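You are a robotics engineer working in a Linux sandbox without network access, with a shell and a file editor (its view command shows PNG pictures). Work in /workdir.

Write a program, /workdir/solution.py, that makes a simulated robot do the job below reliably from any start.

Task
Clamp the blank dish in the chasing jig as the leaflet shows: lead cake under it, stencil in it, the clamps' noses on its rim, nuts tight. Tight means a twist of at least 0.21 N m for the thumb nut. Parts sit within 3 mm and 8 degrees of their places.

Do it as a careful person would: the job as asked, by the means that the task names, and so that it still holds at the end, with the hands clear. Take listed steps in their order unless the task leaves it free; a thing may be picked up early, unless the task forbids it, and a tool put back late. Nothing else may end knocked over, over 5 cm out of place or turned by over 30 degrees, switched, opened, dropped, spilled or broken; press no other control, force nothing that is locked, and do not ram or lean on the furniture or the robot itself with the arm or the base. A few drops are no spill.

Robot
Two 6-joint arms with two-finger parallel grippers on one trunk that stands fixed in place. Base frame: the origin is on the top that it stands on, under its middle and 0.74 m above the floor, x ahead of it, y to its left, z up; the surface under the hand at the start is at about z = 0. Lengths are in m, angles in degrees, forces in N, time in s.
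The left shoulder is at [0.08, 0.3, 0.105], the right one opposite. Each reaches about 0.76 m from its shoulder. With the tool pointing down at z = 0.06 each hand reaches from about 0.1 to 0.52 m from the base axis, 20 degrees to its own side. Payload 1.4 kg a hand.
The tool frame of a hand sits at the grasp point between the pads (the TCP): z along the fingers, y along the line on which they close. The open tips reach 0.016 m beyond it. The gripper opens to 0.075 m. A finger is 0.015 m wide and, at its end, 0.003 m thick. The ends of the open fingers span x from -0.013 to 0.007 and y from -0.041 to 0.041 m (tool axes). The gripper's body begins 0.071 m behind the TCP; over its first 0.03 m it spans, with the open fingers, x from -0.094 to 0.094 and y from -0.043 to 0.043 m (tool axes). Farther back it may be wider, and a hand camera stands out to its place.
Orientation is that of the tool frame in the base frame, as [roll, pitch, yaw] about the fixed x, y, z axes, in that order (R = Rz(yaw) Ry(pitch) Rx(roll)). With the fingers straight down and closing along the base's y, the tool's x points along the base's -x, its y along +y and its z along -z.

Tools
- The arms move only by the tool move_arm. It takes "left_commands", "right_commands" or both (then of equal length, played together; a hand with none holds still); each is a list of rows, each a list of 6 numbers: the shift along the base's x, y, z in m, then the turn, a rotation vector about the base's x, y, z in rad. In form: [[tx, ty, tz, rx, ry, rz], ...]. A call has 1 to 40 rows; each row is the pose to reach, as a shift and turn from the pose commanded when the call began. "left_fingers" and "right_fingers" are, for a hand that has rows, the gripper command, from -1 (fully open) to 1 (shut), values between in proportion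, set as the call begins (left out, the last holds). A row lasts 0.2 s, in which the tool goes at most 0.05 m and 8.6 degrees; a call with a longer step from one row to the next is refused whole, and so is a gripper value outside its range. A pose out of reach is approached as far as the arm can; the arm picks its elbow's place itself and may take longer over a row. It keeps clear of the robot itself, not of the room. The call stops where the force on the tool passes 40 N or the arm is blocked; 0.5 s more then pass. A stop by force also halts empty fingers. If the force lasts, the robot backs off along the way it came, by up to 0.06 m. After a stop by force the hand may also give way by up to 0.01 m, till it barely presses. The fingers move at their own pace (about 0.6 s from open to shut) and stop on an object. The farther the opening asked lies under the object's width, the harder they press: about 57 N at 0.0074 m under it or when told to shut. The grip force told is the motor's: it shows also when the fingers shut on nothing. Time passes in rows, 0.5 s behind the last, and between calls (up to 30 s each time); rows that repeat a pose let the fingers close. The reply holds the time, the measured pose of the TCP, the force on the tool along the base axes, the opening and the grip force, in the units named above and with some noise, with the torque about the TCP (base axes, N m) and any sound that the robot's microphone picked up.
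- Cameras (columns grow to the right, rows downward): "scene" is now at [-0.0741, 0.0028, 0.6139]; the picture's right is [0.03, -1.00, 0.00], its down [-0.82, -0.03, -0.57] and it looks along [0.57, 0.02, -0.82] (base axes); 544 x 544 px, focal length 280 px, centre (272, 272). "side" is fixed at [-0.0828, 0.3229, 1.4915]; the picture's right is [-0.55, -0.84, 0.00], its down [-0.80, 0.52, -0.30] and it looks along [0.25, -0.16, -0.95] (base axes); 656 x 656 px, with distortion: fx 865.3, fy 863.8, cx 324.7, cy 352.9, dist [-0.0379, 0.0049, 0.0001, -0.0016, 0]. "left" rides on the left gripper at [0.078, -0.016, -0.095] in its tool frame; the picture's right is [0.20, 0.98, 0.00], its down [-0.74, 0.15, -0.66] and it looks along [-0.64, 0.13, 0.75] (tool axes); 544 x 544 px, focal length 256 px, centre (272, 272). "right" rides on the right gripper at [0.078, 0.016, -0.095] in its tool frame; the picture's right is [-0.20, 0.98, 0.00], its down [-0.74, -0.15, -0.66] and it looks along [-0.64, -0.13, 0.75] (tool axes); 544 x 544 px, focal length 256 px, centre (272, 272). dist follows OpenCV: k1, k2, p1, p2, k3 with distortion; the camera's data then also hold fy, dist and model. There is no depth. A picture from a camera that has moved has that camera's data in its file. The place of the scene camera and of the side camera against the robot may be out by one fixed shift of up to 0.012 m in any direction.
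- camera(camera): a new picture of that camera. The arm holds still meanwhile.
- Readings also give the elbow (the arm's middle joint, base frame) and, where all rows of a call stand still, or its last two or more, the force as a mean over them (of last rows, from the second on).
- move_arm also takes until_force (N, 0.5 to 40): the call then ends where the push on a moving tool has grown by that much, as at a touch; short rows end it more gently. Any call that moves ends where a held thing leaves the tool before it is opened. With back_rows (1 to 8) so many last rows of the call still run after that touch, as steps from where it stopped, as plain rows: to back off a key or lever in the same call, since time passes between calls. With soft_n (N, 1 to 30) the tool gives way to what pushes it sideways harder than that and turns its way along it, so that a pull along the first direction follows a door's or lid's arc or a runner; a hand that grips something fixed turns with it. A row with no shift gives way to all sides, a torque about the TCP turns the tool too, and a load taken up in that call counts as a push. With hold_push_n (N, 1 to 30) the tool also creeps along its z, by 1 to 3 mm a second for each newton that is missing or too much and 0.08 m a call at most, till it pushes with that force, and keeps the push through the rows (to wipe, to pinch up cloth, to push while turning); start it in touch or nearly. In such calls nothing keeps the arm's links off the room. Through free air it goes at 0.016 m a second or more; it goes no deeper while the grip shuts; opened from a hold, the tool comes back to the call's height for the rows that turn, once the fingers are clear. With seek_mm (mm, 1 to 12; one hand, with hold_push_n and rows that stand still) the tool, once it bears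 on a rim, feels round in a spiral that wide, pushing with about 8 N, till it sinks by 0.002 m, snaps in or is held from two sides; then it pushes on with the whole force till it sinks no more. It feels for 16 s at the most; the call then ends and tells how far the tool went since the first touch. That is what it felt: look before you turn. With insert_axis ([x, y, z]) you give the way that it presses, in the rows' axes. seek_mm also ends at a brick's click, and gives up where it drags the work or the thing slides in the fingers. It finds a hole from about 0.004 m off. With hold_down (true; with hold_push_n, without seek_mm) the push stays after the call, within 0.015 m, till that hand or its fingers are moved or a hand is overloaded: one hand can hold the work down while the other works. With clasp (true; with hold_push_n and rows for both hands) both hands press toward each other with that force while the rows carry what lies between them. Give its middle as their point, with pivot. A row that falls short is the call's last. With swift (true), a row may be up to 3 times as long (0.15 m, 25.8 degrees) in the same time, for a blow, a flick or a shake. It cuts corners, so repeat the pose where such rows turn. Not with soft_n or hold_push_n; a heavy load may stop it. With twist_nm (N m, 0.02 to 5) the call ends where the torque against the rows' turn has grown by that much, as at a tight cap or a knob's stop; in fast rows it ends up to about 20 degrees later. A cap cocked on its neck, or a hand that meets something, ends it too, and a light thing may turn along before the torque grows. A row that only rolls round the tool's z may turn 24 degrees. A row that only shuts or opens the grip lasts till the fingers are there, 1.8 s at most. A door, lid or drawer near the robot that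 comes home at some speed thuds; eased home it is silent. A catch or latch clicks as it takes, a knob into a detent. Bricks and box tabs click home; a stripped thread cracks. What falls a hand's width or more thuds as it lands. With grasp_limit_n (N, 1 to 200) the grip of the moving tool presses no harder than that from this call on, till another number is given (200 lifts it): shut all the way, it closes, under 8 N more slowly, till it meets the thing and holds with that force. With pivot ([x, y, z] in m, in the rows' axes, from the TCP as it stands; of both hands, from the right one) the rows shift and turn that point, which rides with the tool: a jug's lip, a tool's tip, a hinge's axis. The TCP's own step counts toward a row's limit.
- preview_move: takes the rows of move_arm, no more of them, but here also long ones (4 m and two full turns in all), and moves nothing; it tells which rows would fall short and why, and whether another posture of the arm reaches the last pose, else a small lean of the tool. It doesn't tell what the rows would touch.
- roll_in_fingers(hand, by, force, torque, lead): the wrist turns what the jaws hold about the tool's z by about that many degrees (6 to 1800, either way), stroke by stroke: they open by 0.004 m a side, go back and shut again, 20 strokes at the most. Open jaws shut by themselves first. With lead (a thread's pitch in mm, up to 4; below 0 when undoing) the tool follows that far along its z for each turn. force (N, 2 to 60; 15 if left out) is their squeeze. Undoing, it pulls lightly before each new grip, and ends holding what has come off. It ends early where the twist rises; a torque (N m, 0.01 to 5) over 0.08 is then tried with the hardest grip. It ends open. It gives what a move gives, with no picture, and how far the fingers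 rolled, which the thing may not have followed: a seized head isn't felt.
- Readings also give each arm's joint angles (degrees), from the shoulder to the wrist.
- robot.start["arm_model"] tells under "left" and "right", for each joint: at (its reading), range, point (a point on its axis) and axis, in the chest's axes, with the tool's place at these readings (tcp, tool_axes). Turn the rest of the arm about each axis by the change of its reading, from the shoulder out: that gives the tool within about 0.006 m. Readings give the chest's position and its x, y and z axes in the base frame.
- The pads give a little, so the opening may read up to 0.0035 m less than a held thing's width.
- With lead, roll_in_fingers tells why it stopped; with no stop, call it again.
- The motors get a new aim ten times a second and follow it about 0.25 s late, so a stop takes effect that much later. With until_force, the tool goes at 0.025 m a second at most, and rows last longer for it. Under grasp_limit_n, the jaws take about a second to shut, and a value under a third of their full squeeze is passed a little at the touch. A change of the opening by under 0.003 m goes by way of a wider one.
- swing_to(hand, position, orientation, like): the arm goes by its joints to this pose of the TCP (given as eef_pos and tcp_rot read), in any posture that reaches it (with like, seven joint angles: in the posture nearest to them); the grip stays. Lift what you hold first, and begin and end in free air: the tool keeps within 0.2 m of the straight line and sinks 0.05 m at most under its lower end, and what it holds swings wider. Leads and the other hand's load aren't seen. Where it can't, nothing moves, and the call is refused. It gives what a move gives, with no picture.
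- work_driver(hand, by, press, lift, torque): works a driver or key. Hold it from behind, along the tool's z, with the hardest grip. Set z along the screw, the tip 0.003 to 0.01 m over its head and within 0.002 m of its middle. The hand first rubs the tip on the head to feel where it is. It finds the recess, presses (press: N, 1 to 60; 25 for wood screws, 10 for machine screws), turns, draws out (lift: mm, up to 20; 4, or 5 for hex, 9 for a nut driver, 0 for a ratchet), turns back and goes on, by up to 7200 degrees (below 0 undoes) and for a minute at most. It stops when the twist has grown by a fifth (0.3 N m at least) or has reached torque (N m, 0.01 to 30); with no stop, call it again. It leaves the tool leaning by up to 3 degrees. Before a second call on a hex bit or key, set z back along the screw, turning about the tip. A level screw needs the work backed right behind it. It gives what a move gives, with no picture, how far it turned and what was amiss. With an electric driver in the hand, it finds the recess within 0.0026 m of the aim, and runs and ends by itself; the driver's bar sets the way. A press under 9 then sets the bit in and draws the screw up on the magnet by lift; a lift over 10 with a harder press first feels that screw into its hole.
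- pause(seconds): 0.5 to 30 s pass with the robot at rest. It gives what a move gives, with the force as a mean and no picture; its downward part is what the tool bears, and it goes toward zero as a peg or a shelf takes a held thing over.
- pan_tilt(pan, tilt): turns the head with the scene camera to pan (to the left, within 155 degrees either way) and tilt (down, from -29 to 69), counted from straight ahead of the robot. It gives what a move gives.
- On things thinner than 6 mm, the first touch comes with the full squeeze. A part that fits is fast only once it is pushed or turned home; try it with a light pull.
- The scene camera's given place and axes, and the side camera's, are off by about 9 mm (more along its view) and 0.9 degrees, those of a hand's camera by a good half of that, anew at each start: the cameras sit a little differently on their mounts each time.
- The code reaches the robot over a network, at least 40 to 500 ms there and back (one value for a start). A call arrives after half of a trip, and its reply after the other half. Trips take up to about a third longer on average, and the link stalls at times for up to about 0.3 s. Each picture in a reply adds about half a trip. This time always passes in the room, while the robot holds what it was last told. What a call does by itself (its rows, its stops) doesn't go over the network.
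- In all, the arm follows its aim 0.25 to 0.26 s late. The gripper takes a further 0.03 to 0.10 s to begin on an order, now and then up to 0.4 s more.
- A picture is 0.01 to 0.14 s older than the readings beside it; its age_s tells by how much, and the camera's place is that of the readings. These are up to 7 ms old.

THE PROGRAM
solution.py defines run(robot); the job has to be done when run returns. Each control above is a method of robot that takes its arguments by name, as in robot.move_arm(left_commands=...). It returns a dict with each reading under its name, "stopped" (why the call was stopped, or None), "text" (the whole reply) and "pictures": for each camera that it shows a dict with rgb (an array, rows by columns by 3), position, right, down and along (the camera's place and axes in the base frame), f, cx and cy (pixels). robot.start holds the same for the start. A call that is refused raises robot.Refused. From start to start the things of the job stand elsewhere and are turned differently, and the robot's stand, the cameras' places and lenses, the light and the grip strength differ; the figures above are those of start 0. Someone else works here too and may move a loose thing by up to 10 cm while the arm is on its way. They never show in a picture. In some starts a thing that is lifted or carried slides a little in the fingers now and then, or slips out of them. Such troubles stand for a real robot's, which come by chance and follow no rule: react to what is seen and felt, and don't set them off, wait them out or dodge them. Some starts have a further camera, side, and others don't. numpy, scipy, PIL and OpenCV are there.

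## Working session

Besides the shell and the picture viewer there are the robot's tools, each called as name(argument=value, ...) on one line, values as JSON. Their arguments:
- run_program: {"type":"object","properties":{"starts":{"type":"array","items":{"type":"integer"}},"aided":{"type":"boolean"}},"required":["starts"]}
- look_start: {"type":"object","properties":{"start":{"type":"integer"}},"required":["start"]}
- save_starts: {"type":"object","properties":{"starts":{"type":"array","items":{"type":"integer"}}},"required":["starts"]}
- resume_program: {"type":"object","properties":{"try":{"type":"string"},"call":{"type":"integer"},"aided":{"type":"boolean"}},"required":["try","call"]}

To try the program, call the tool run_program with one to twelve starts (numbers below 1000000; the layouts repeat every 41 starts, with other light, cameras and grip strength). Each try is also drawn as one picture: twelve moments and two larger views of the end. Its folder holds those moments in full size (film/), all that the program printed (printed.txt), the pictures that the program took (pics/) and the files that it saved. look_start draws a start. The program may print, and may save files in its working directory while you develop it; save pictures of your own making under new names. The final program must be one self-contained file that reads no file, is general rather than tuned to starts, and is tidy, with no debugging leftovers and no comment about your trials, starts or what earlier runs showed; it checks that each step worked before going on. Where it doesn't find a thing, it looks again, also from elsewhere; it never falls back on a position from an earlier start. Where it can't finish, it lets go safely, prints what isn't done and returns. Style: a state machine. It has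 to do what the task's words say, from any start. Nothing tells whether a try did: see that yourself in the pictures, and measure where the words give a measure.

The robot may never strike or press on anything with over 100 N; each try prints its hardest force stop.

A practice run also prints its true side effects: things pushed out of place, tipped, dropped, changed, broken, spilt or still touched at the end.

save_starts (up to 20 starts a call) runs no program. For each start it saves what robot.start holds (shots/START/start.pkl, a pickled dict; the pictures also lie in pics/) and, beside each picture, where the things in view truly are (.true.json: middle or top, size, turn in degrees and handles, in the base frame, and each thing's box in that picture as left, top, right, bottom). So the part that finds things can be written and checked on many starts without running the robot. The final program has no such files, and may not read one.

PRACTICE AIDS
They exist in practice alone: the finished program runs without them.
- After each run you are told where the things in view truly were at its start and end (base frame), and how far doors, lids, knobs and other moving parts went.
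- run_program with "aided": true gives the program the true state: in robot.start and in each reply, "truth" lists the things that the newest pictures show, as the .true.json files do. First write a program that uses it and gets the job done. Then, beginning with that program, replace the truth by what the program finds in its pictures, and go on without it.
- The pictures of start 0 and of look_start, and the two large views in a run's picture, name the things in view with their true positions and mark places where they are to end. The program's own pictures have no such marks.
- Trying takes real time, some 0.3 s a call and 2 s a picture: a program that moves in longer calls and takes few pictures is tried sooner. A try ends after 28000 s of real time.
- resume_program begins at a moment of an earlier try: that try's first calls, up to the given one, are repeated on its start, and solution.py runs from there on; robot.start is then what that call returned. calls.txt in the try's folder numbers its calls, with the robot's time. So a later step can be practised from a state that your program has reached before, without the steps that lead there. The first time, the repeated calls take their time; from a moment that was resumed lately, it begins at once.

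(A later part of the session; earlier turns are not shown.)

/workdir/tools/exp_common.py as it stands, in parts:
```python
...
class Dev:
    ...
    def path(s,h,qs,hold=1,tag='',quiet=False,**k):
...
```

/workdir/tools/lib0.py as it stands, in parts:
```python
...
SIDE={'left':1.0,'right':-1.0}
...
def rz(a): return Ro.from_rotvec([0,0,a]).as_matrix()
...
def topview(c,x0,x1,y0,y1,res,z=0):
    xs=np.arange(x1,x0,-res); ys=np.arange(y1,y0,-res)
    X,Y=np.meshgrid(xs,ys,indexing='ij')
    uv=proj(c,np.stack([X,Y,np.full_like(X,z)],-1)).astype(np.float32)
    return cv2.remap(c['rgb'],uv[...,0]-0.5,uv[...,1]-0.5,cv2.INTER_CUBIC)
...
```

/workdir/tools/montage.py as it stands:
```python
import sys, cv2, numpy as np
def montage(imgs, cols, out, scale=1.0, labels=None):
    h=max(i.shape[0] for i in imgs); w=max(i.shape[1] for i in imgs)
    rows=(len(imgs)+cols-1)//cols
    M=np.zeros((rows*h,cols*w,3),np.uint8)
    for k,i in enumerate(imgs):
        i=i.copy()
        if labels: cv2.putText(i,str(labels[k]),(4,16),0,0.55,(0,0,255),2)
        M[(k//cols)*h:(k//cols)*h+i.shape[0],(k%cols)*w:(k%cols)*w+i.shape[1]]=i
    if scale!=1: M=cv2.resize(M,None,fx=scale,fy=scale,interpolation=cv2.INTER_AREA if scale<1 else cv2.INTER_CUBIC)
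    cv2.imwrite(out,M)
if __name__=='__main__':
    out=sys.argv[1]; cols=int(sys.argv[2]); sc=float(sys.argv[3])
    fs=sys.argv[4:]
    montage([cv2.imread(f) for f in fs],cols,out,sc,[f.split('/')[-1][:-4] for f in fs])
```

View /workdir/v/a.png

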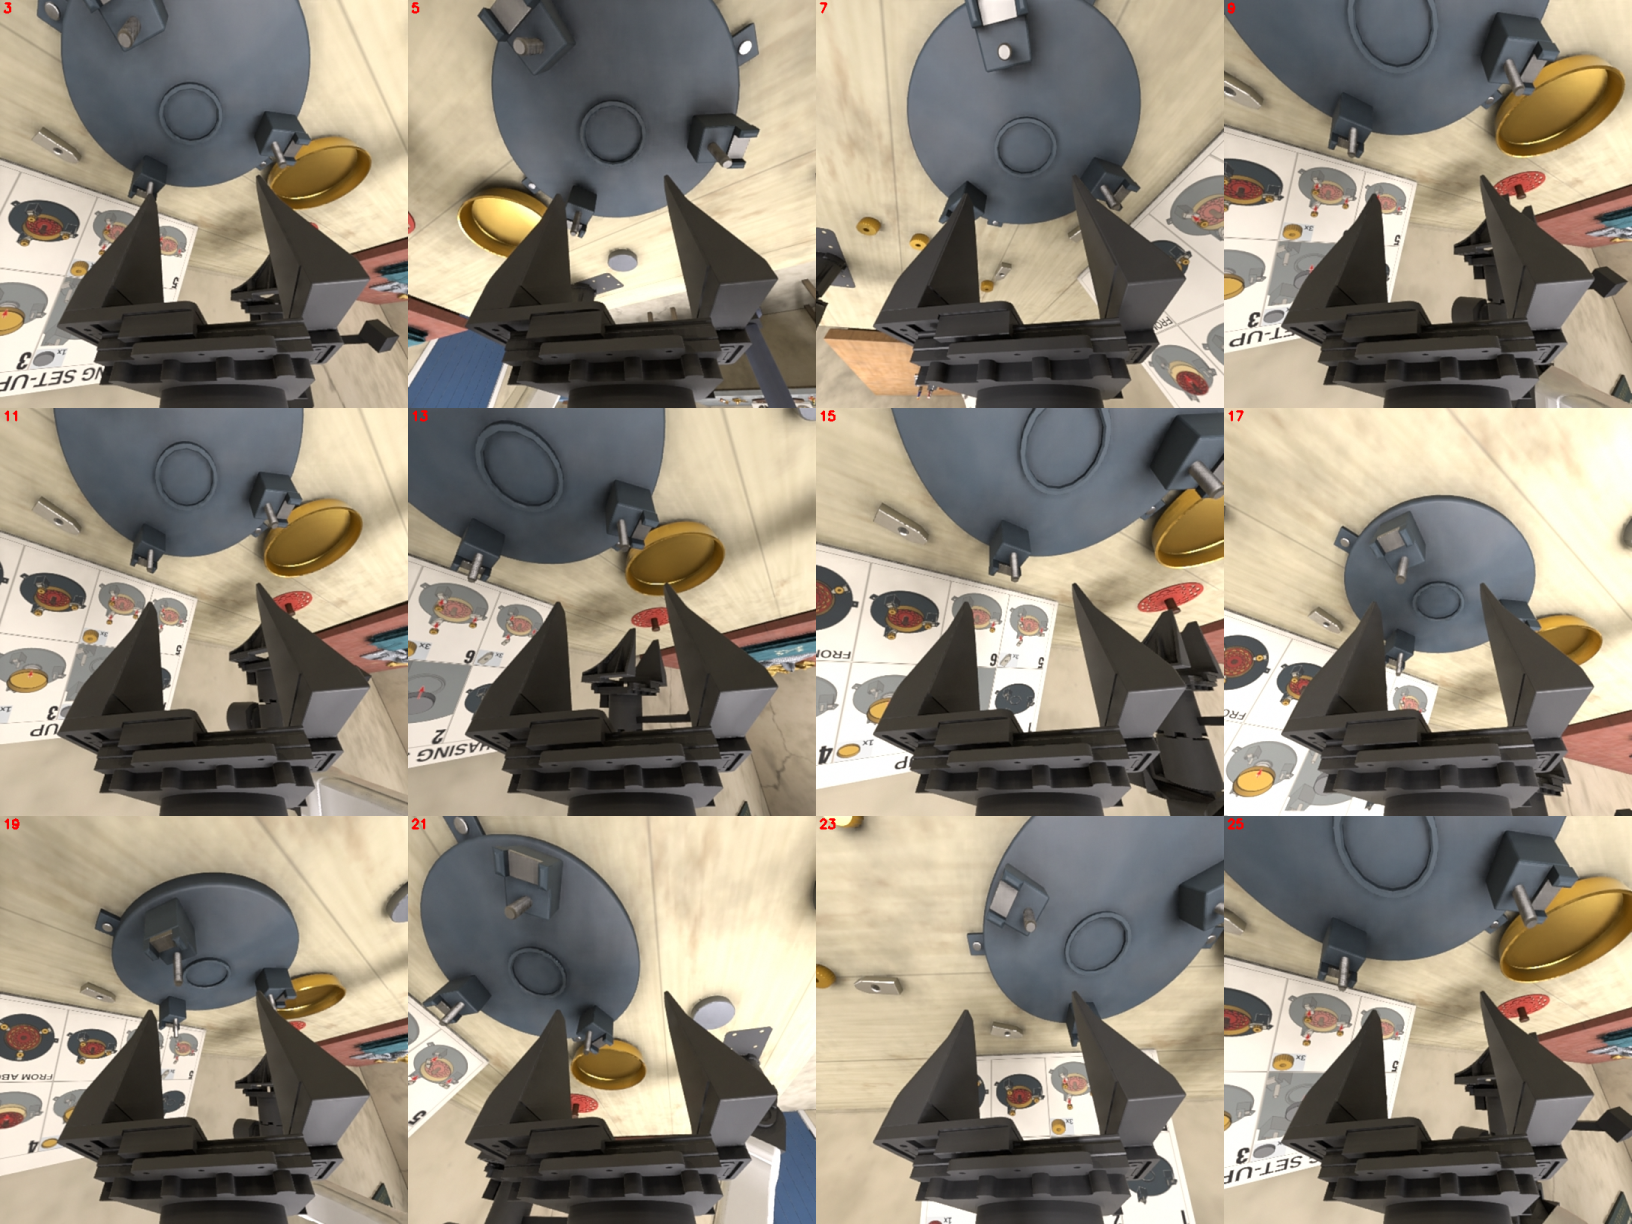

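View /workdir/v/b.png

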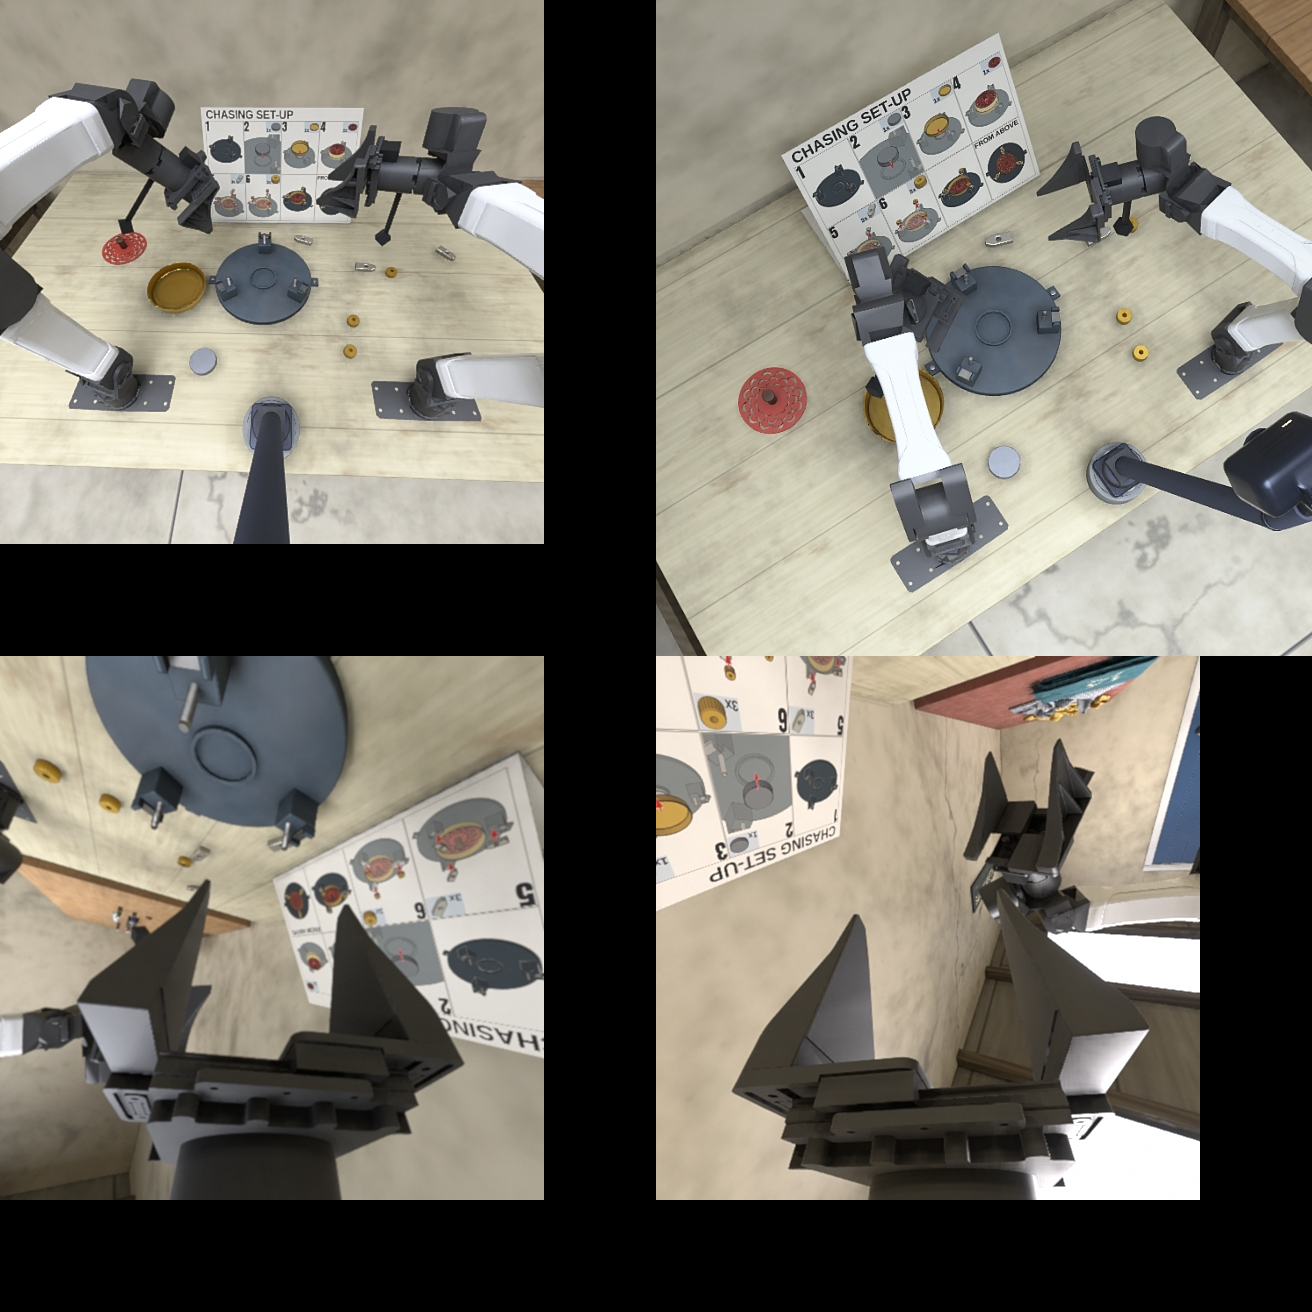

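```bash
cd /workdir; python3 - <<'E'
import sys; sys.path.insert(0,'tools')
from lib0 import *
from montage import montage
L=pickle.load(open('runs/005_start0/log.pkl','rb'))
def crop(i,x,y,s=65,z=4):
    im=list(L[i][2]['pictures'].values())[0]['rgb'][...,::-1]
    im=cv2.copyMakeBorder(im,s,s,s,s,0)[y:y+2*s,x:x+2*s]
    im=(np.clip((im/255.0)**0.7*1.15,0,1)*255).astype(np.uint8)
    return cv2.resize(im,None,fx=z,fy=z,interpolation=cv2.INTER_CUBIC)
ims=[crop(9,390,85),crop(25,400,95),crop(21,155,90),crop(23,265,120),crop(19,225,170),crop(5,420,185),crop(7,250,50),crop(13,100,200),crop(17,235,195)]
montage(ims,3,'v/a.png',1.0)
E
```

```text
(no output)
```

View /workdir/v/a.png

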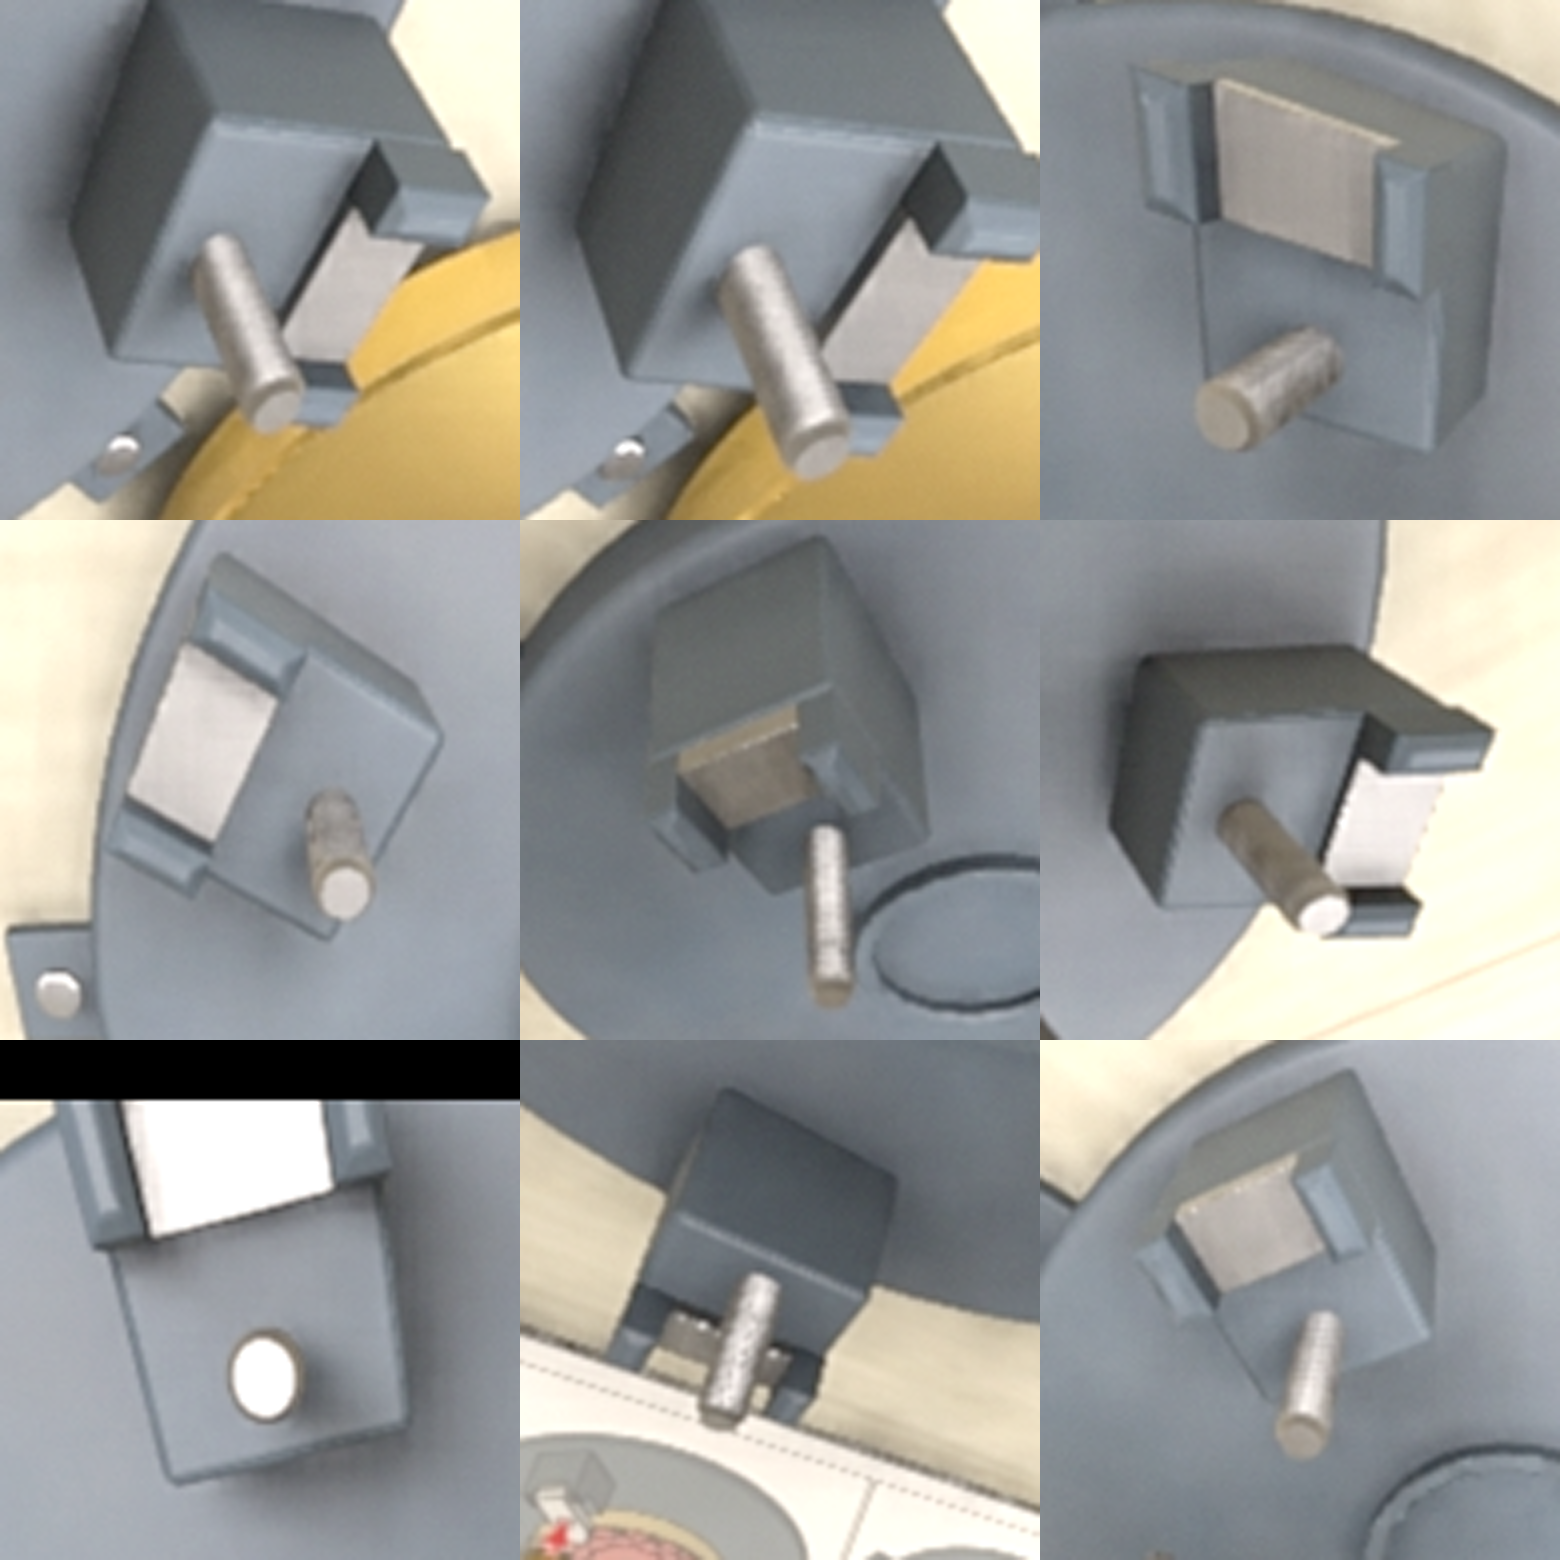

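```bash
cd /workdir; cat > tools/edges0.py <<'E'
import numpy as np, cv2
from scipy.spatial.transform import Rotation as Ro
from scipy.spatial import ConvexHull
from scipy import ndimage as ndi
def unit(v): 
    v=np.asarray(v,float); return v/np.maximum(np.linalg.norm(v,axis=-1,keepdims=True),1e-12)
def frame(p=(0,0,0),R=None):
    T=np.eye(4); T[:3,3]=p
    if R is not None: T[:3,:3]=R
    return T
def inv(T): return frame(-T[:3,:3].T@T[:3,3],T[:3,:3].T)
def apply(T,P): return np.asarray(P)@T[:3,:3].T+T[:3,3]
def twist(x): return frame(x[:3],Ro.from_rotvec(x[3:6]).as_matrix())
def untwist(T): return np.r_[T[:3,3],Ro.from_matrix(T[:3,:3]).as_rotvec()]
class Shape:
    def __init__(s,rows=None,hulls=()):
        s.rows=np.zeros((0,14)) if rows is None else np.asarray(rows,float); s.hulls=list(hulls)
    def __add__(s,o): return Shape(np.vstack([s.rows,o.rows]),s.hulls+o.hulls)
    def moved(s,T):
        r=s.rows.copy(); r[:,:3]=apply(T,r[:,:3])
        for k in (3,6,9): r[:,k:k+3]=r[:,k:k+3]@T[:3,:3].T
        hs=[]
        for h in s.hulls:
            n=h[:,:3]@T[:3,:3].T; hs.append(np.c_[n,h[:,3]-n@T[:3,3]])
        return Shape(r,hs)
def hull(P):
    return np.unique(np.round(ConvexHull(P).equations,7),axis=0)
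def line(a,b,n1,n2,n,crease=1,tag=0):
    a=np.asarray(a,float); b=np.asarray(b,float)
    return [np.r_[a+(b-a)*t,unit(b-a),n1,n2,crease,tag] for t in 0.1+0.8*(np.arange(n)+0.5)/n]
def prism(poly,z0,z1,n=(6,4),tag=0,bottom=True):
    poly=np.asarray(poly,float); rows=[]; m=len(poly); up=np.array([0,0,1.])
    ns=[unit([b[1]-a[1],a[0]-b[0],0]) for a,b in zip(poly,np.roll(poly,-1,0))]
    for i in range(m):
        a,b=poly[i],poly[(i+1)%m]; k=n[0] if np.isscalar(n[0]) else n[0][i]
        rows+=line([*a,z1],[*b,z1],up,ns[i],k,1,tag)
        if bottom: rows+=line([*a,z0],[*b,z0],-up,ns[i],k,1,tag)
        rows+=line([*a,z0],[*a,z1],ns[i-1],ns[i],n[1],1,tag)
    return Shape(np.reshape(rows,(-1,14)),[hull([[*p,z] for p in poly for z in (z0,z1)])])
def box(x0,x1,y0,y1,z0,z1,**k): return prism([[x0,y0],[x1,y0],[x1,y1],[x0,y1]],z0,z1,**k)
def lathe(prof,n=48,side=3,tag=0,solid=True,crease=None):
    prof=np.asarray(prof,float); rows=[]
    seg=np.diff(prof,axis=0); nn=unit(np.c_[seg[:,1],-seg[:,0]])
    def at(v,a): return np.array([v[0]*np.cos(a),v[0]*np.sin(a),v[1]])
    for i in range(1,len(prof)-1):
        for a in np.arange(n)*2*np.pi/n:
            rows.append(np.r_[at(prof[i],a),-np.sin(a),np.cos(a),0,at(nn[i-1],a),at(nn[i],a),1 if crease is None else crease[i-1],tag])
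    for i in range(len(seg)):
        if side and nn[i][0]>0.9 and abs(seg[i][1])>0.004:
            for a in np.arange(36)*np.pi/18:
                rows+=line(at(prof[i],a),at(prof[i+1],a),at(nn[i],a-np.pi/36),at(nn[i],a+np.pi/36),side,0,tag)
    return Shape(rows,[hull([at(v,a) for v in prof for a in np.arange(20)*np.pi/10])] if solid else [])
def hidden(P,eye,hulls,gap=0.0012):
    out=np.zeros(len(P),bool); D=eye-P; Ln=np.linalg.norm(D,axis=1); D=D/Ln[:,None]
    for h in hulls:
        a=P@h[:,:3].T+h[:,3]+0.0002; b=D@h[:,:3].T
        t=-a/np.where(np.abs(b)<1e-9,1e-9,b)
        t0=np.where(b<0,t,-np.inf).max(1); t1=np.where(b>=0,t,np.inf).min(1)
        out|=(t1>np.maximum(t0,0)+gap*0.2)&(t0<Ln)
    return out
def visible(shape,eye,extra=()):
    r=shape.rows; v=eye-r[:,:3]
    f1=(r[:,6:9]*v).sum(1)>0; f2=(r[:,9:12]*v).sum(1)>0
    idx=np.nonzero((f1!=f2)|((r[:,12]>0)&f1&f2))[0]
    return idx[~hidden(r[idx,:3],eye,list(shape.hulls)+list(extra))]
def pix(X,f,c=271.5): return X[...,:2]/X[...,2:3]*f+c
def search(img,uv,nrm,reach,sig=None):
    ts=np.arange(-reach-1,reach+1.01,0.5); tan=nrm[:,::-1]*[1,-1]; prof=0
    for o in (-1.5,0,1.5):
        Q=(uv[:,None]+ts[None,:,None]*nrm[:,None]+o*tan[:,None]).astype(np.float32)
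        prof=prof+cv2.remap(img,Q[...,0],Q[...,1],cv2.INTER_CUBIC,borderMode=cv2.BORDER_REPLICATE)/3
    g=np.linalg.norm(prof[:,2:]-prof[:,:-2],axis=2); ts=ts[1:-1]
    peak=(g[:,1:-1]>=g[:,:-2])&(g[:,1:-1]>g[:,2:])
    sc=peak*np.sqrt(g[:,1:-1])*np.exp(-0.5*(ts[1:-1]/(sig or reach*0.8))**2)
    k=sc.argmax(1)+1; i=np.arange(len(uv)); a,b,c=g[i,k-1],g[i,k],g[i,k+1]
    d=ts[k]+0.25*(a-c)/np.minimum(a-2*b+c,-1e-6)
    return np.where(sc.max(1)>0,d,0),b*(sc.max(1)>0)
def prep(rgb): return cv2.GaussianBlur(rgb.astype(np.float32),(0,0),0.6)
def match(img,f,shape,Tco,reach,mask=None,extra=()):
    idx=visible(shape,inv(Tco)[:3,3],extra); r=shape.rows[idx]
    X=apply(Tco,r[:,:3]); uv=pix(X,f); ok=(X[:,2]>0.02)&(uv>3).all(1)&(uv<540).all(1)
    if mask is not None:
        k=np.clip(np.round(uv),0,543).astype(int); ok&=~mask[k[:,1],k[:,0]]
    idx,r,X,uv=idx[ok],r[ok],X[ok],uv[ok]
    if not len(idx): return idx,uv,uv,np.zeros(0),np.zeros(0)
    t=unit(pix(X+1e-4*r[:,3:6]@Tco[:3,:3].T,f)-uv); n=t[:,::-1]*[1,-1]
    d,g=search(img,uv,n,reach)
    return idx,uv,n,d,g
def fit(img,f,shape,Tco,reaches=(12,8,5,3,2,2),mask=None,sd=(0.02,)*3+(0.1,)*3,extra=()):
    T0=Tco.copy(); W=np.diag(1/np.array(sd)**2)
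    for reach in reaches:
        idx,uv,n,d,g=match(img,f,shape,Tco,reach,mask,extra)
        if len(idx)<8: return Tco,0,np.zeros((6,6))
        P=shape.rows[idx,:3]; goal=((uv*n).sum(1)+d); w0=np.clip(g/20,0,1)
        for it in range(4):
            X=apply(Tco,P); e=goal-(pix(X,f)*n).sum(1)
            a=np.c_[n,-(n*X[:,:2]).sum(1)/X[:,2]]*f/X[:,2:3]@Tco[:3,:3]
            J=np.c_[a,np.cross(P,a)]; w=w0/(1+(e/(0.25*reach))**2)
            H=J.T@(J*w[:,None]); x=np.linalg.solve(H+W,J.T@(w*e)-W@untwist(inv(T0)@Tco))
            Tco=Tco@twist(x)
    return Tco,float((w0*(np.abs(e)<0.8)).mean()),H
def draw(rgb,f,items,z=2,mask=None,roi=None):
    im=cv2.resize(np.ascontiguousarray(rgb[...,::-1]),None,fx=z,fy=z,interpolation=cv2.INTER_CUBIC)
    for shape,Tco,col in items:
        idx=visible(shape,inv(Tco)[:3,3]); X=apply(Tco,shape.rows[idx,:3]); X=X[X[:,2]>0.01]
        for u,v in pix(X,f):
            if 0<=u<543 and 0<=v<543 and (mask is None or not mask[int(v),int(u)]): cv2.circle(im,(int(((u+0.5)*z-0.5)*16),int(((v+0.5)*z-0.5)*16)),16,col,-1,cv2.LINE_AA,4)
    if roi: im=im[max(0,roi[1]*z):roi[3]*z,max(0,roi[0]*z):roi[2]*z]
    return im
def camT(c): return frame(c['position'],Ro.from_matrix(np.array([c['right'],c['down'],c['along']]).T).as_matrix())
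E
cat > tools/jig0.py <<'E'
from lib0 import *
from edges0 import *
JP=dict(R=0.122,H=0.010,ro=0.0335,ri=0.030,rh=0.004,b0=0.072,b1=0.115,bw=0.018,bh=0.046,h0=0.099,hw=0.0115,hh=0.055,ch=0.065,cw=0.018,c1=0.115,sr=0.086,sh=0.085,sd=0.004,lx=0.14,lw=0.011,lh=0.004,la=1.5708)
def jig(p):
    s=lathe([[0,0],[p['R'],0],[p['R'],p['H']],[0,p['H']]],120,0,1)
    s+=lathe([[p['ro'],p['H']],[p['ro'],p['H']+p['rh']],[p['ri'],p['H']+p['rh']],[p['ri'],p['H']]],40,0,2,False)
    b=box(p['b0'],p['b1'],-p['bw'],p['bw'],p['H'],p['bh'],n=(8,8),tag=3,bottom=False)
    b+=box(p['h0'],p['b1'],-p['hw'],p['hw'],p['bh'],p['hh'],n=(5,0),tag=4,bottom=False)
    b+=box(p['h0'],p['c1'],p['hw'],p['cw'],p['bh'],p['ch'],n=([4,1,4,1],3),tag=5,bottom=False)
    b+=box(p['h0'],p['c1'],-p['cw'],-p['hw'],p['bh'],p['ch'],n=([4,1,4,1],3),tag=5,bottom=False)
    r=p['sd']
    b+=lathe([[r,p['bh']],[r,p['sh']-0.001],[r-0.001,p['sh']],[0,p['sh']]],14,10,6,crease=[0,0]).moved(frame([p['sr'],0,0]))
    for k in range(3): s+=b.moved(frame(R=rz(k*2*np.pi/3)))
    for k in range(2): s+=box(p['R']-0.005,p['lx'],-p['lw'],p['lw'],0,p['lh'],n=([4,5,4,0],0),tag=7).moved(frame(R=rz(p['la']+k*np.pi)))
    return s
def gmask(L,h):
    ims=np.array([r['pictures'][h]['rgb'] for n,k,r,_,_ in L if n=='camera:jig' and h in r['pictures']]).astype(float).mean(3)
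    m=(np.percentile(ims,80,axis=0)<120); m[:215]=0
    m=ndi.binary_fill_holes(ndi.binary_closing(np.pad(m,10,'edge'),iterations=6))[10:-10,10:-10]
    return ndi.binary_dilation(m,iterations=5)
E
cat > tools/t1.py <<'E'
from jig0 import *
from montage import montage
L=pickle.load(open('runs/005_start0/log.pkl','rb'))
S=jig(JP); print(S.rows.shape)
# start guess from side camera
c=L[-3][2]['pictures']['side']
im=topview(c,0.15,0.5,-0.17,0.2,0.0005,0.01)[...,::-1].copy()
cv2.imwrite('v/b.png',im)
ims=[]
TJ=frame([0.325,0.02,0],rz(0.0))
for i in (3,5,17,19,21,23):
    c=L[i][2]['pictures']['right']
    ims.append(draw(c['rgb'],c['f'],[(S,inv(camT(c))@TJ,(0,255,0))],1,gmask(L,'right')))
montage(ims+[im[::2,::2]],4,'v/a.png')
E
PYTHONPATH=tools python3 tools/t1.py
```

```text
Traceback (most recent call last):
  File "/workdir/tools/t1.py", line 1, in <module>
    from jig0 import *
  File "/workdir/tools/jig0.py", line 1, in <module>
    from lib0 import *
  File "/workdir/tools/lib0.py", line 1, in <module>
    import numpy as np, cv2, pickle, json, time
ModuleNotFoundError: No module named 'cv2'
```

View /workdir/v/a.png

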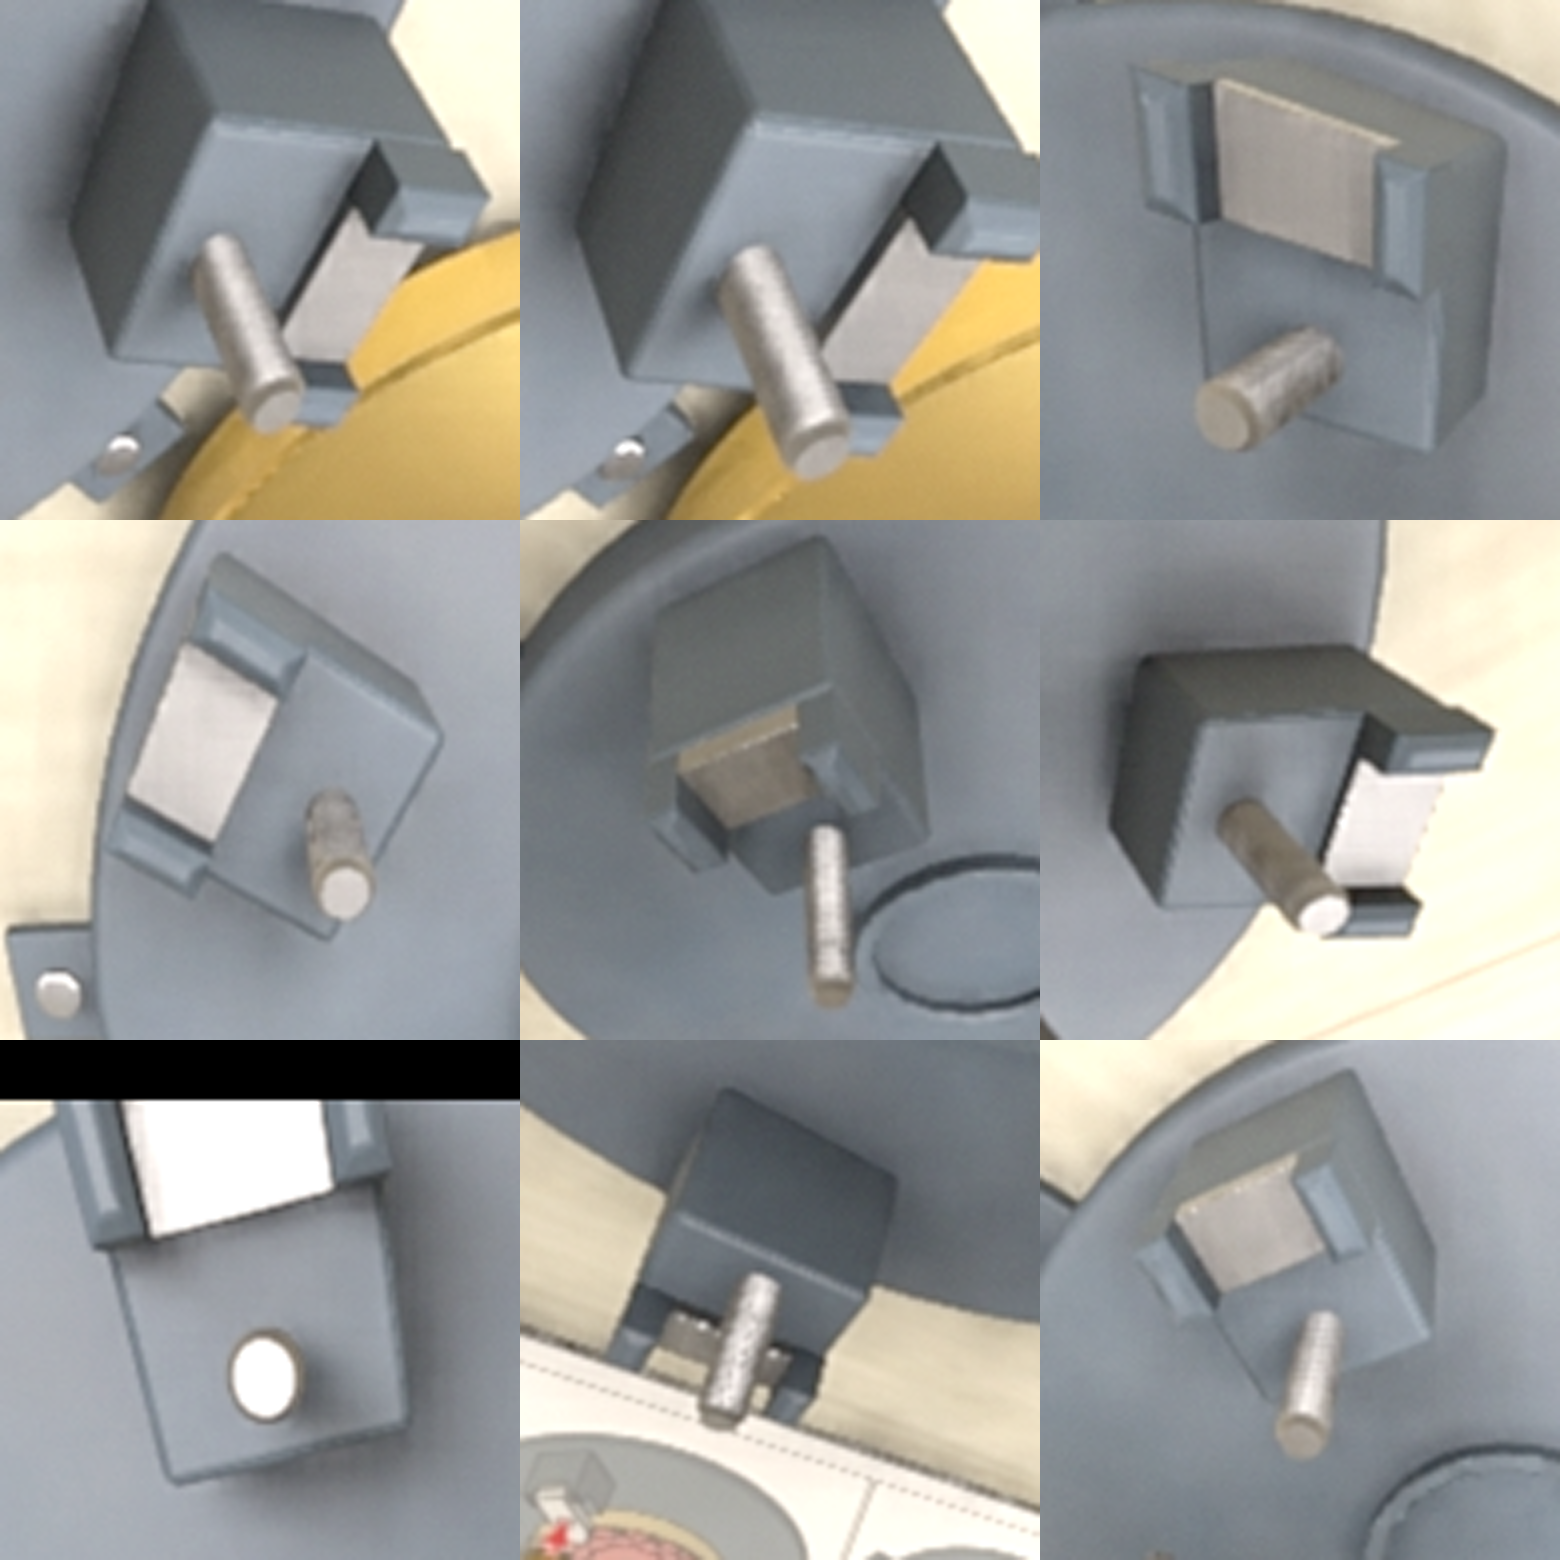

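```bash
cd /workdir; python3 tools/t1.py && python3 -c "
import cv2; a=cv2.imread('v/a.png'); cv2.imwrite('v/a.png',cv2.resize(a,None,fx=0.7,fy=0.7,interpolation=cv2.INTER_AREA))"
```

```text
(1920, 14)
```

View /workdir/v/a.png

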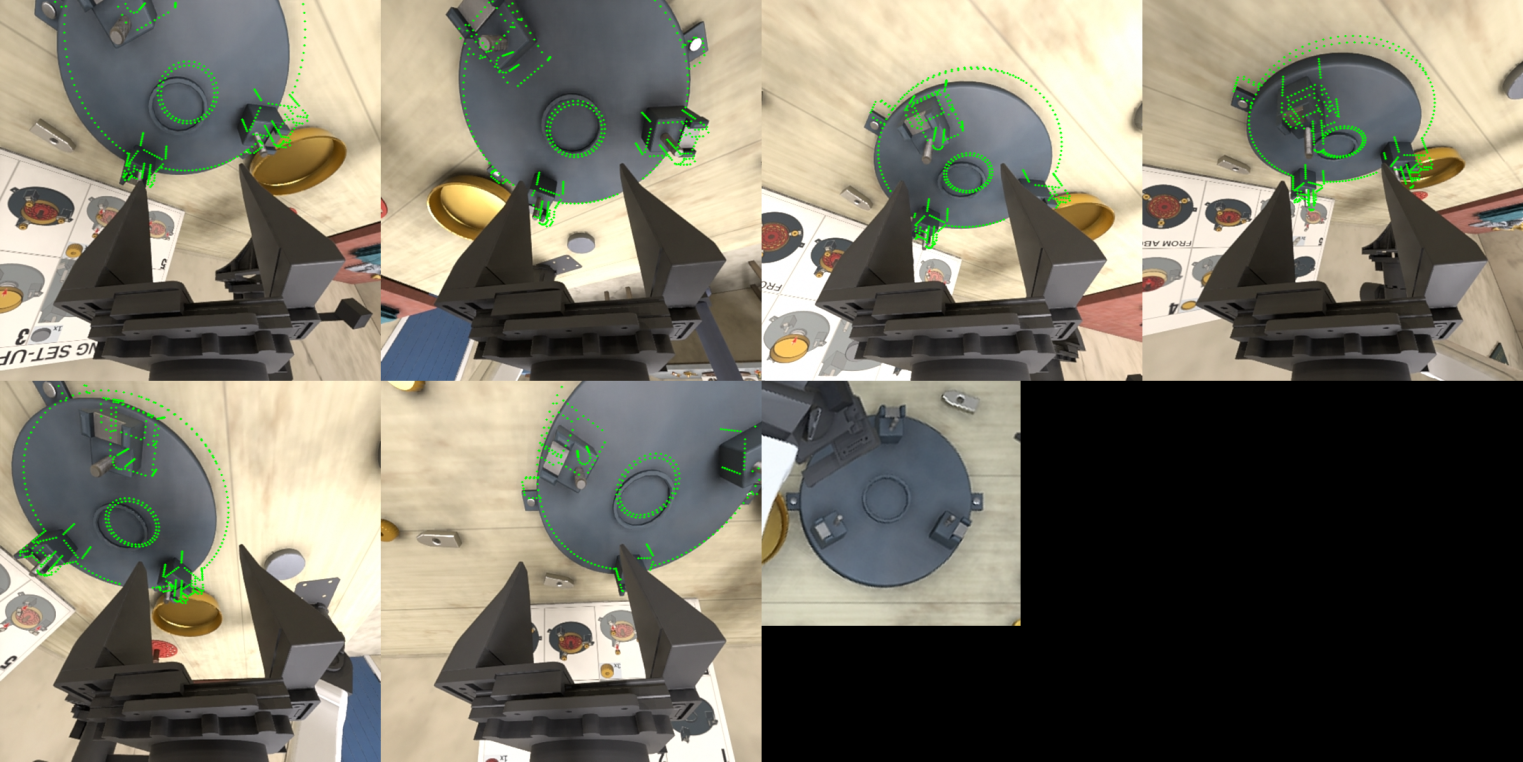

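```bash
cd /workdir; cat > tools/shapefit.py <<'E'
from edges0 import *
def shapefit(build,P,free,views,reaches=(5,4,3,2,2,2),sdp=0.003,sd=(0.02,)*3+(0.1,)*3,verbose=True):
    """views: list of dict(img,f,T,mask). returns params"""
    P=dict(P); P0=dict(P)
    for reach in reaches:
        S=build(P); D=[]
        for k in free:
            Q=dict(P); Q[k]+=1e-5; D.append((build(Q).rows[:,:3]-S.rows[:,:3])/1e-5)
        D=np.array(D); nf=len(free); H=np.eye(nf)/sdp**2; b=-np.array([P[k]-P0[k] for k in free])/sdp**2; es=[]; back=[]
        for v in views:
            vsd=v.get('sd',sd)
            v['T'],v['q'],_=fit(v['img'],v['f'],S,v['T'],(reach,),v['mask'],vsd); T=v['T']; f=v['f']
            idx,uv,n,d,g=match(v['img'],f,S,T,reach,v['mask'])
            Pn=S.rows[idx,:3]; X=apply(T,Pn)
            a=np.c_[n,-(n*X[:,:2]).sum(1)/X[:,2]]*f/X[:,2:3]@T[:3,:3]
            J=np.c_[a,np.cross(Pn,a)]; K=np.einsum('nk,pnk->np',a,D[:,idx]); w=np.clip(g/20,0,1)/(1+(d/(0.25*reach))**2)
            A=np.linalg.inv(J.T@(J*w[:,None])+np.diag(1/np.array(vsd)**2)); B=J.T@(K*w[:,None])
            H+=K.T@(K*w[:,None])-B.T@A@B; b+=K.T@(w*d)-B.T@A@(J.T@(w*d)); es.append(np.abs(d[g>15])); back.append((A,B))
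        x=np.linalg.solve(H,b)
        for k,dx in zip(free,x): P[k]+=dx
        for v,(A,B) in zip(views,back): v['T']=v['T']@twist(-A@B@x)
        if verbose: print(reach,'med',np.median(np.concatenate(es)).round(3),{k:round(float(P[k])*1e3,1) for k in free})
    return P
E
cat > tools/t2.py <<'E'
from jig0 import *
from shapefit import *
from montage import montage
L=pickle.load(open('runs/005_start0/log.pkl','rb'))
S=jig(JP); TJ=frame([0.333,0.025,0],rz(0.0)); M={h:gmask(L,h) for h in SIDE}
V=[]
for i,(n,k,r,qc,last) in enumerate(L):
    if n in('camera:jig','camera:stair'):
        h=k['camera']; c=r['pictures'][h]; img=prep(c['rgb'])
        best=None
        for dx,dy in ((0,0),(0.01,0),(-0.01,0),(0,0.01),(0,-0.01)):
            T,q,_=fit(img,c['f'],S,inv(camT(c))@TJ@frame([dx,dy,0]),(20,14,10,7,5,4,3),M[h])
            if best is None or q>best[1]: best=(T,q)
        V.append(dict(img=img,f=c['f'],T=best[0],mask=M[h],i=i,h=h,n=n,q=best[1]))
print([(v['i'],round(v['q'],2)) for v in V])
free=[k for k in JP if k not in('R',)]
VV=[v for v in V if v['n']=='camera:jig']
P=shapefit(jig,JP,free,VV,(7,6,5,5,4,4,3,3,2,2))
S=jig(P)
for v in V: v['T'],v['q'],_=fit(v['img'],v['f'],S,v['T'],(8,5,3,2,2),v['mask'])
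print([(v['i'],round(v['q'],2)) for v in V])
pickle.dump((P,[{k:x for k,x in v.items() if k not in('img','mask')} for v in V]),open('v/jigfit.pkl','wb'))
ims=[draw(L[v['i']][2]['pictures'][v['h']]['rgb'],v['f'],[(S,v['T'],(0,255,0))],2,v['mask'],(80,0,480,330)) for v in V if v['i'] in (5,9,19,21)]
montage(ims,2,'v/a.png')
E
time python3 tools/t2.py
```

```text
[(3, 0.34), (5, 0.41), (7, 0.38), (9, 0.35), (11, 0.42), (13, 0.39), (15, 0.42), (17, 0.46), (19, 0.44), (21, 0.37), (23, 0.45), (25, 0.34), (27, 0.41), (29, 0.42), (31, 0.39), (33, 0.39), (35, 0.42), (37, 0.49), (39, 0.52), (41, 0.53), (43, 0.52), (45, 0.42), (47, 0.43), (49, 0.42), (51, 0.39), (53, 0.35), (55, 0.37), (57, 0.37), (59, 0.39), (61, 0.31), (63, 0.35), (65, 0.31), (67, 0.32), (69, 0.37), (71, 0.35), (73, 0.35), (75, 0.41), (80, 0.28), (82, 0.29), (84, 0.43), (86, 0.44), (88, 0.27), (90, 0.32), (92, 0.18), (94, 0.21), (96, 0.37), (98, 0.28), (100, 0.3), (102, 0.38), (104, 0.24), (106, 0.43), (108, 0.24), (110, 0.35), (112, 0.23), (114, 0.31), (116, 0.18)]
7 med 1.294 {'H': 9.5, 'ro': 32.9, 'ri': 30.4, 'rh': 4.0, 'b0': 72.8, 'b1': 114.9, 'bw': 17.8, 'bh': 45.2, 'h0': 99.9, 'hw': 11.4, 'hh': 54.0, 'ch': 63.0, 'cw': 17.7, 'c1': 115.1, 'sr': 86.4, 'sh': 83.8, 'sd': 3.6, 'lx': 139.8, 'lw': 11.5, 'lh': 2.9, 'la': 1571.1}
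6 med 1.023 {'H': 9.7, 'ro': 32.5, 'ri': 30.7, 'rh': 3.8, 'b0': 73.5, 'b1': 114.9, 'bw': 17.6, 'bh': 45.3, 'h0': 100.7, 'hw': 11.2, 'hh': 53.8, 'ch': 62.0, 'cw': 17.5, 'c1': 115.2, 'sr': 86.8, 'sh': 83.6, 'sd': 3.3, 'lx': 139.8, 'lw': 11.8, 'lh': 2.7, 'la': 1571.8}
5 med 0.843 {'H': 10.4, 'ro': 32.3, 'ri': 30.9, 'rh': 3.6, 'b0': 74.0, 'b1': 115.0, 'bw': 17.4, 'bh': 46.1, 'h0': 101.2, 'hw': 11.1, 'hh': 54.1, 'ch': 61.8, 'cw': 17.3, 'c1': 115.3, 'sr': 87.0, 'sh': 84.0, 'sd': 3.1, 'lx': 139.9, 'lw': 12.0, 'lh': 3.0, 'la': 1571.7}
5 med 0.748 {'H': 11.3, 'ro': 32.2, 'ri': 31.0, 'rh': 3.4, 'b0': 74.5, 'b1': 115.2, 'bw': 17.2, 'bh': 47.4, 'h0': 101.5, 'hw': 10.9, 'hh': 54.7, 'ch': 61.9, 'cw': 17.1, 'c1': 115.5, 'sr': 87.2, 'sh': 84.7, 'sd': 3.0, 'lx': 140.2, 'lw': 12.1, 'lh': 3.7, 'la': 1571.9}
4 med 0.602 {'H': 12.1, 'ro': 32.1, 'ri': 31.2, 'rh': 3.2, 'b0': 74.8, 'b1': 115.4, 'bw': 17.0, 'bh': 48.6, 'h0': 101.8, 'hw': 10.8, 'hh': 55.2, 'ch': 62.2, 'cw': 17.0, 'c1': 115.7, 'sr': 87.4, 'sh': 85.2, 'sd': 2.9, 'lx': 140.3, 'lw': 12.2, 'lh': 4.3, 'la': 1572.1}
4 med 0.558 {'H': 12.8, 'ro': 32.0, 'ri': 31.3, 'rh': 3.0, 'b0': 75.3, 'b1': 115.6, 'bw': 16.8, 'bh': 49.5, 'h0': 102.0, 'hw': 10.7, 'hh': 55.6, 'ch': 62.5, 'cw': 16.9, 'c1': 115.8, 'sr': 87.6, 'sh': 85.6, 'sd': 2.9, 'lx': 140.4, 'lw': 12.2, 'lh': 4.8, 'la': 1572.1}
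3 med 0.473 {'H': 13.1, 'ro': 32.0, 'ri': 31.4, 'rh': 2.7, 'b0': 75.5, 'b1': 115.7, 'bw': 16.7, 'bh': 50.1, 'h0': 102.1, 'hw': 10.7, 'hh': 55.7, 'ch': 62.7, 'cw': 16.9, 'c1': 116.0, 'sr': 87.7, 'sh': 85.8, 'sd': 2.9, 'lx': 140.4, 'lw': 12.1, 'lh': 5.1, 'la': 1572.0}
3 med 0.439 {'H': 13.3, 'ro': 32.0, 'ri': 31.5, 'rh': 2.5, 'b0': 75.8, 'b1': 115.7, 'bw': 16.6, 'bh': 50.5, 'h0': 102.2, 'hw': 10.7, 'hh': 55.8, 'ch': 62.7, 'cw': 16.9, 'c1': 116.0, 'sr': 87.7, 'sh': 85.8, 'sd': 2.9, 'lx': 140.4, 'lw': 12.1, 'lh': 5.3, 'la': 1571.8}
2 med 0.358 {'H': 13.3, 'ro': 32.0, 'ri': 31.6, 'rh': 2.3, 'b0': 75.9, 'b1': 115.8, 'bw': 16.5, 'bh': 50.6, 'h0': 102.2, 'hw': 10.6, 'hh': 55.7, 'ch': 62.7, 'cw': 16.9, 'c1': 116.0, 'sr': 87.8, 'sh': 85.7, 'sd': 2.9, 'lx': 140.3, 'lw': 12.0, 'lh': 5.5, 'la': 1571.5}
2 med 0.336 {'H': 13.2, 'ro': 32.0, 'ri': 31.7, 'rh': 2.0, 'b0': 76.1, 'b1': 115.8, 'bw': 16.5, 'bh': 50.6, 'h0': 102.2, 'hw': 10.6, 'hh': 55.6, 'ch': 62.6, 'cw': 16.8, 'c1': 116.0, 'sr': 87.8, 'sh': 85.5, 'sd': 2.9, 'lx': 140.2, 'lw': 11.9, 'lh': 5.6, 'la': 1571.1}
[(3, 0.65), (5, 0.59), (7, 0.72), (9, 0.48), (11, 0.67), (13, 0.64), (15, 0.51), (17, 0.66), (19, 0.59), (21, 0.47), (23, 0.63), (25, 0.43), (27, 0.61), (29, 0.6), (31, 0.55), (33, 0.56), (35, 0.65), (37, 0.49), (39, 0.6), (41, 0.61), (43, 0.62), (45, 0.41), (47, 0.63), (49, 0.4), (51, 0.35), (53, 0.49), (55, 0.6), (57, 0.53), (59, 0.55), (61, 0.37), (63, 0.59), (65, 0.3), (67, 0.29), (69, 0.6), (71, 0.56), (73, 0.6), (75, 0.41), (80, 0.62), (82, 0.64), (84, 0.67), (86, 0.58), (88, 0.65), (90, 0.62), (92, 0.63), (94, 0.28), (96, 0.65), (98, 0.35), (100, 0.65), (102, 0.49), (104, 0.29), (106, 0.59), (108, 0.54), (110, 0.59), (112, 0.27), (114, 0.4), (116, 0.19)]
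real	0m26.066s
user	0m25.694s
sys	0m0.532s
```

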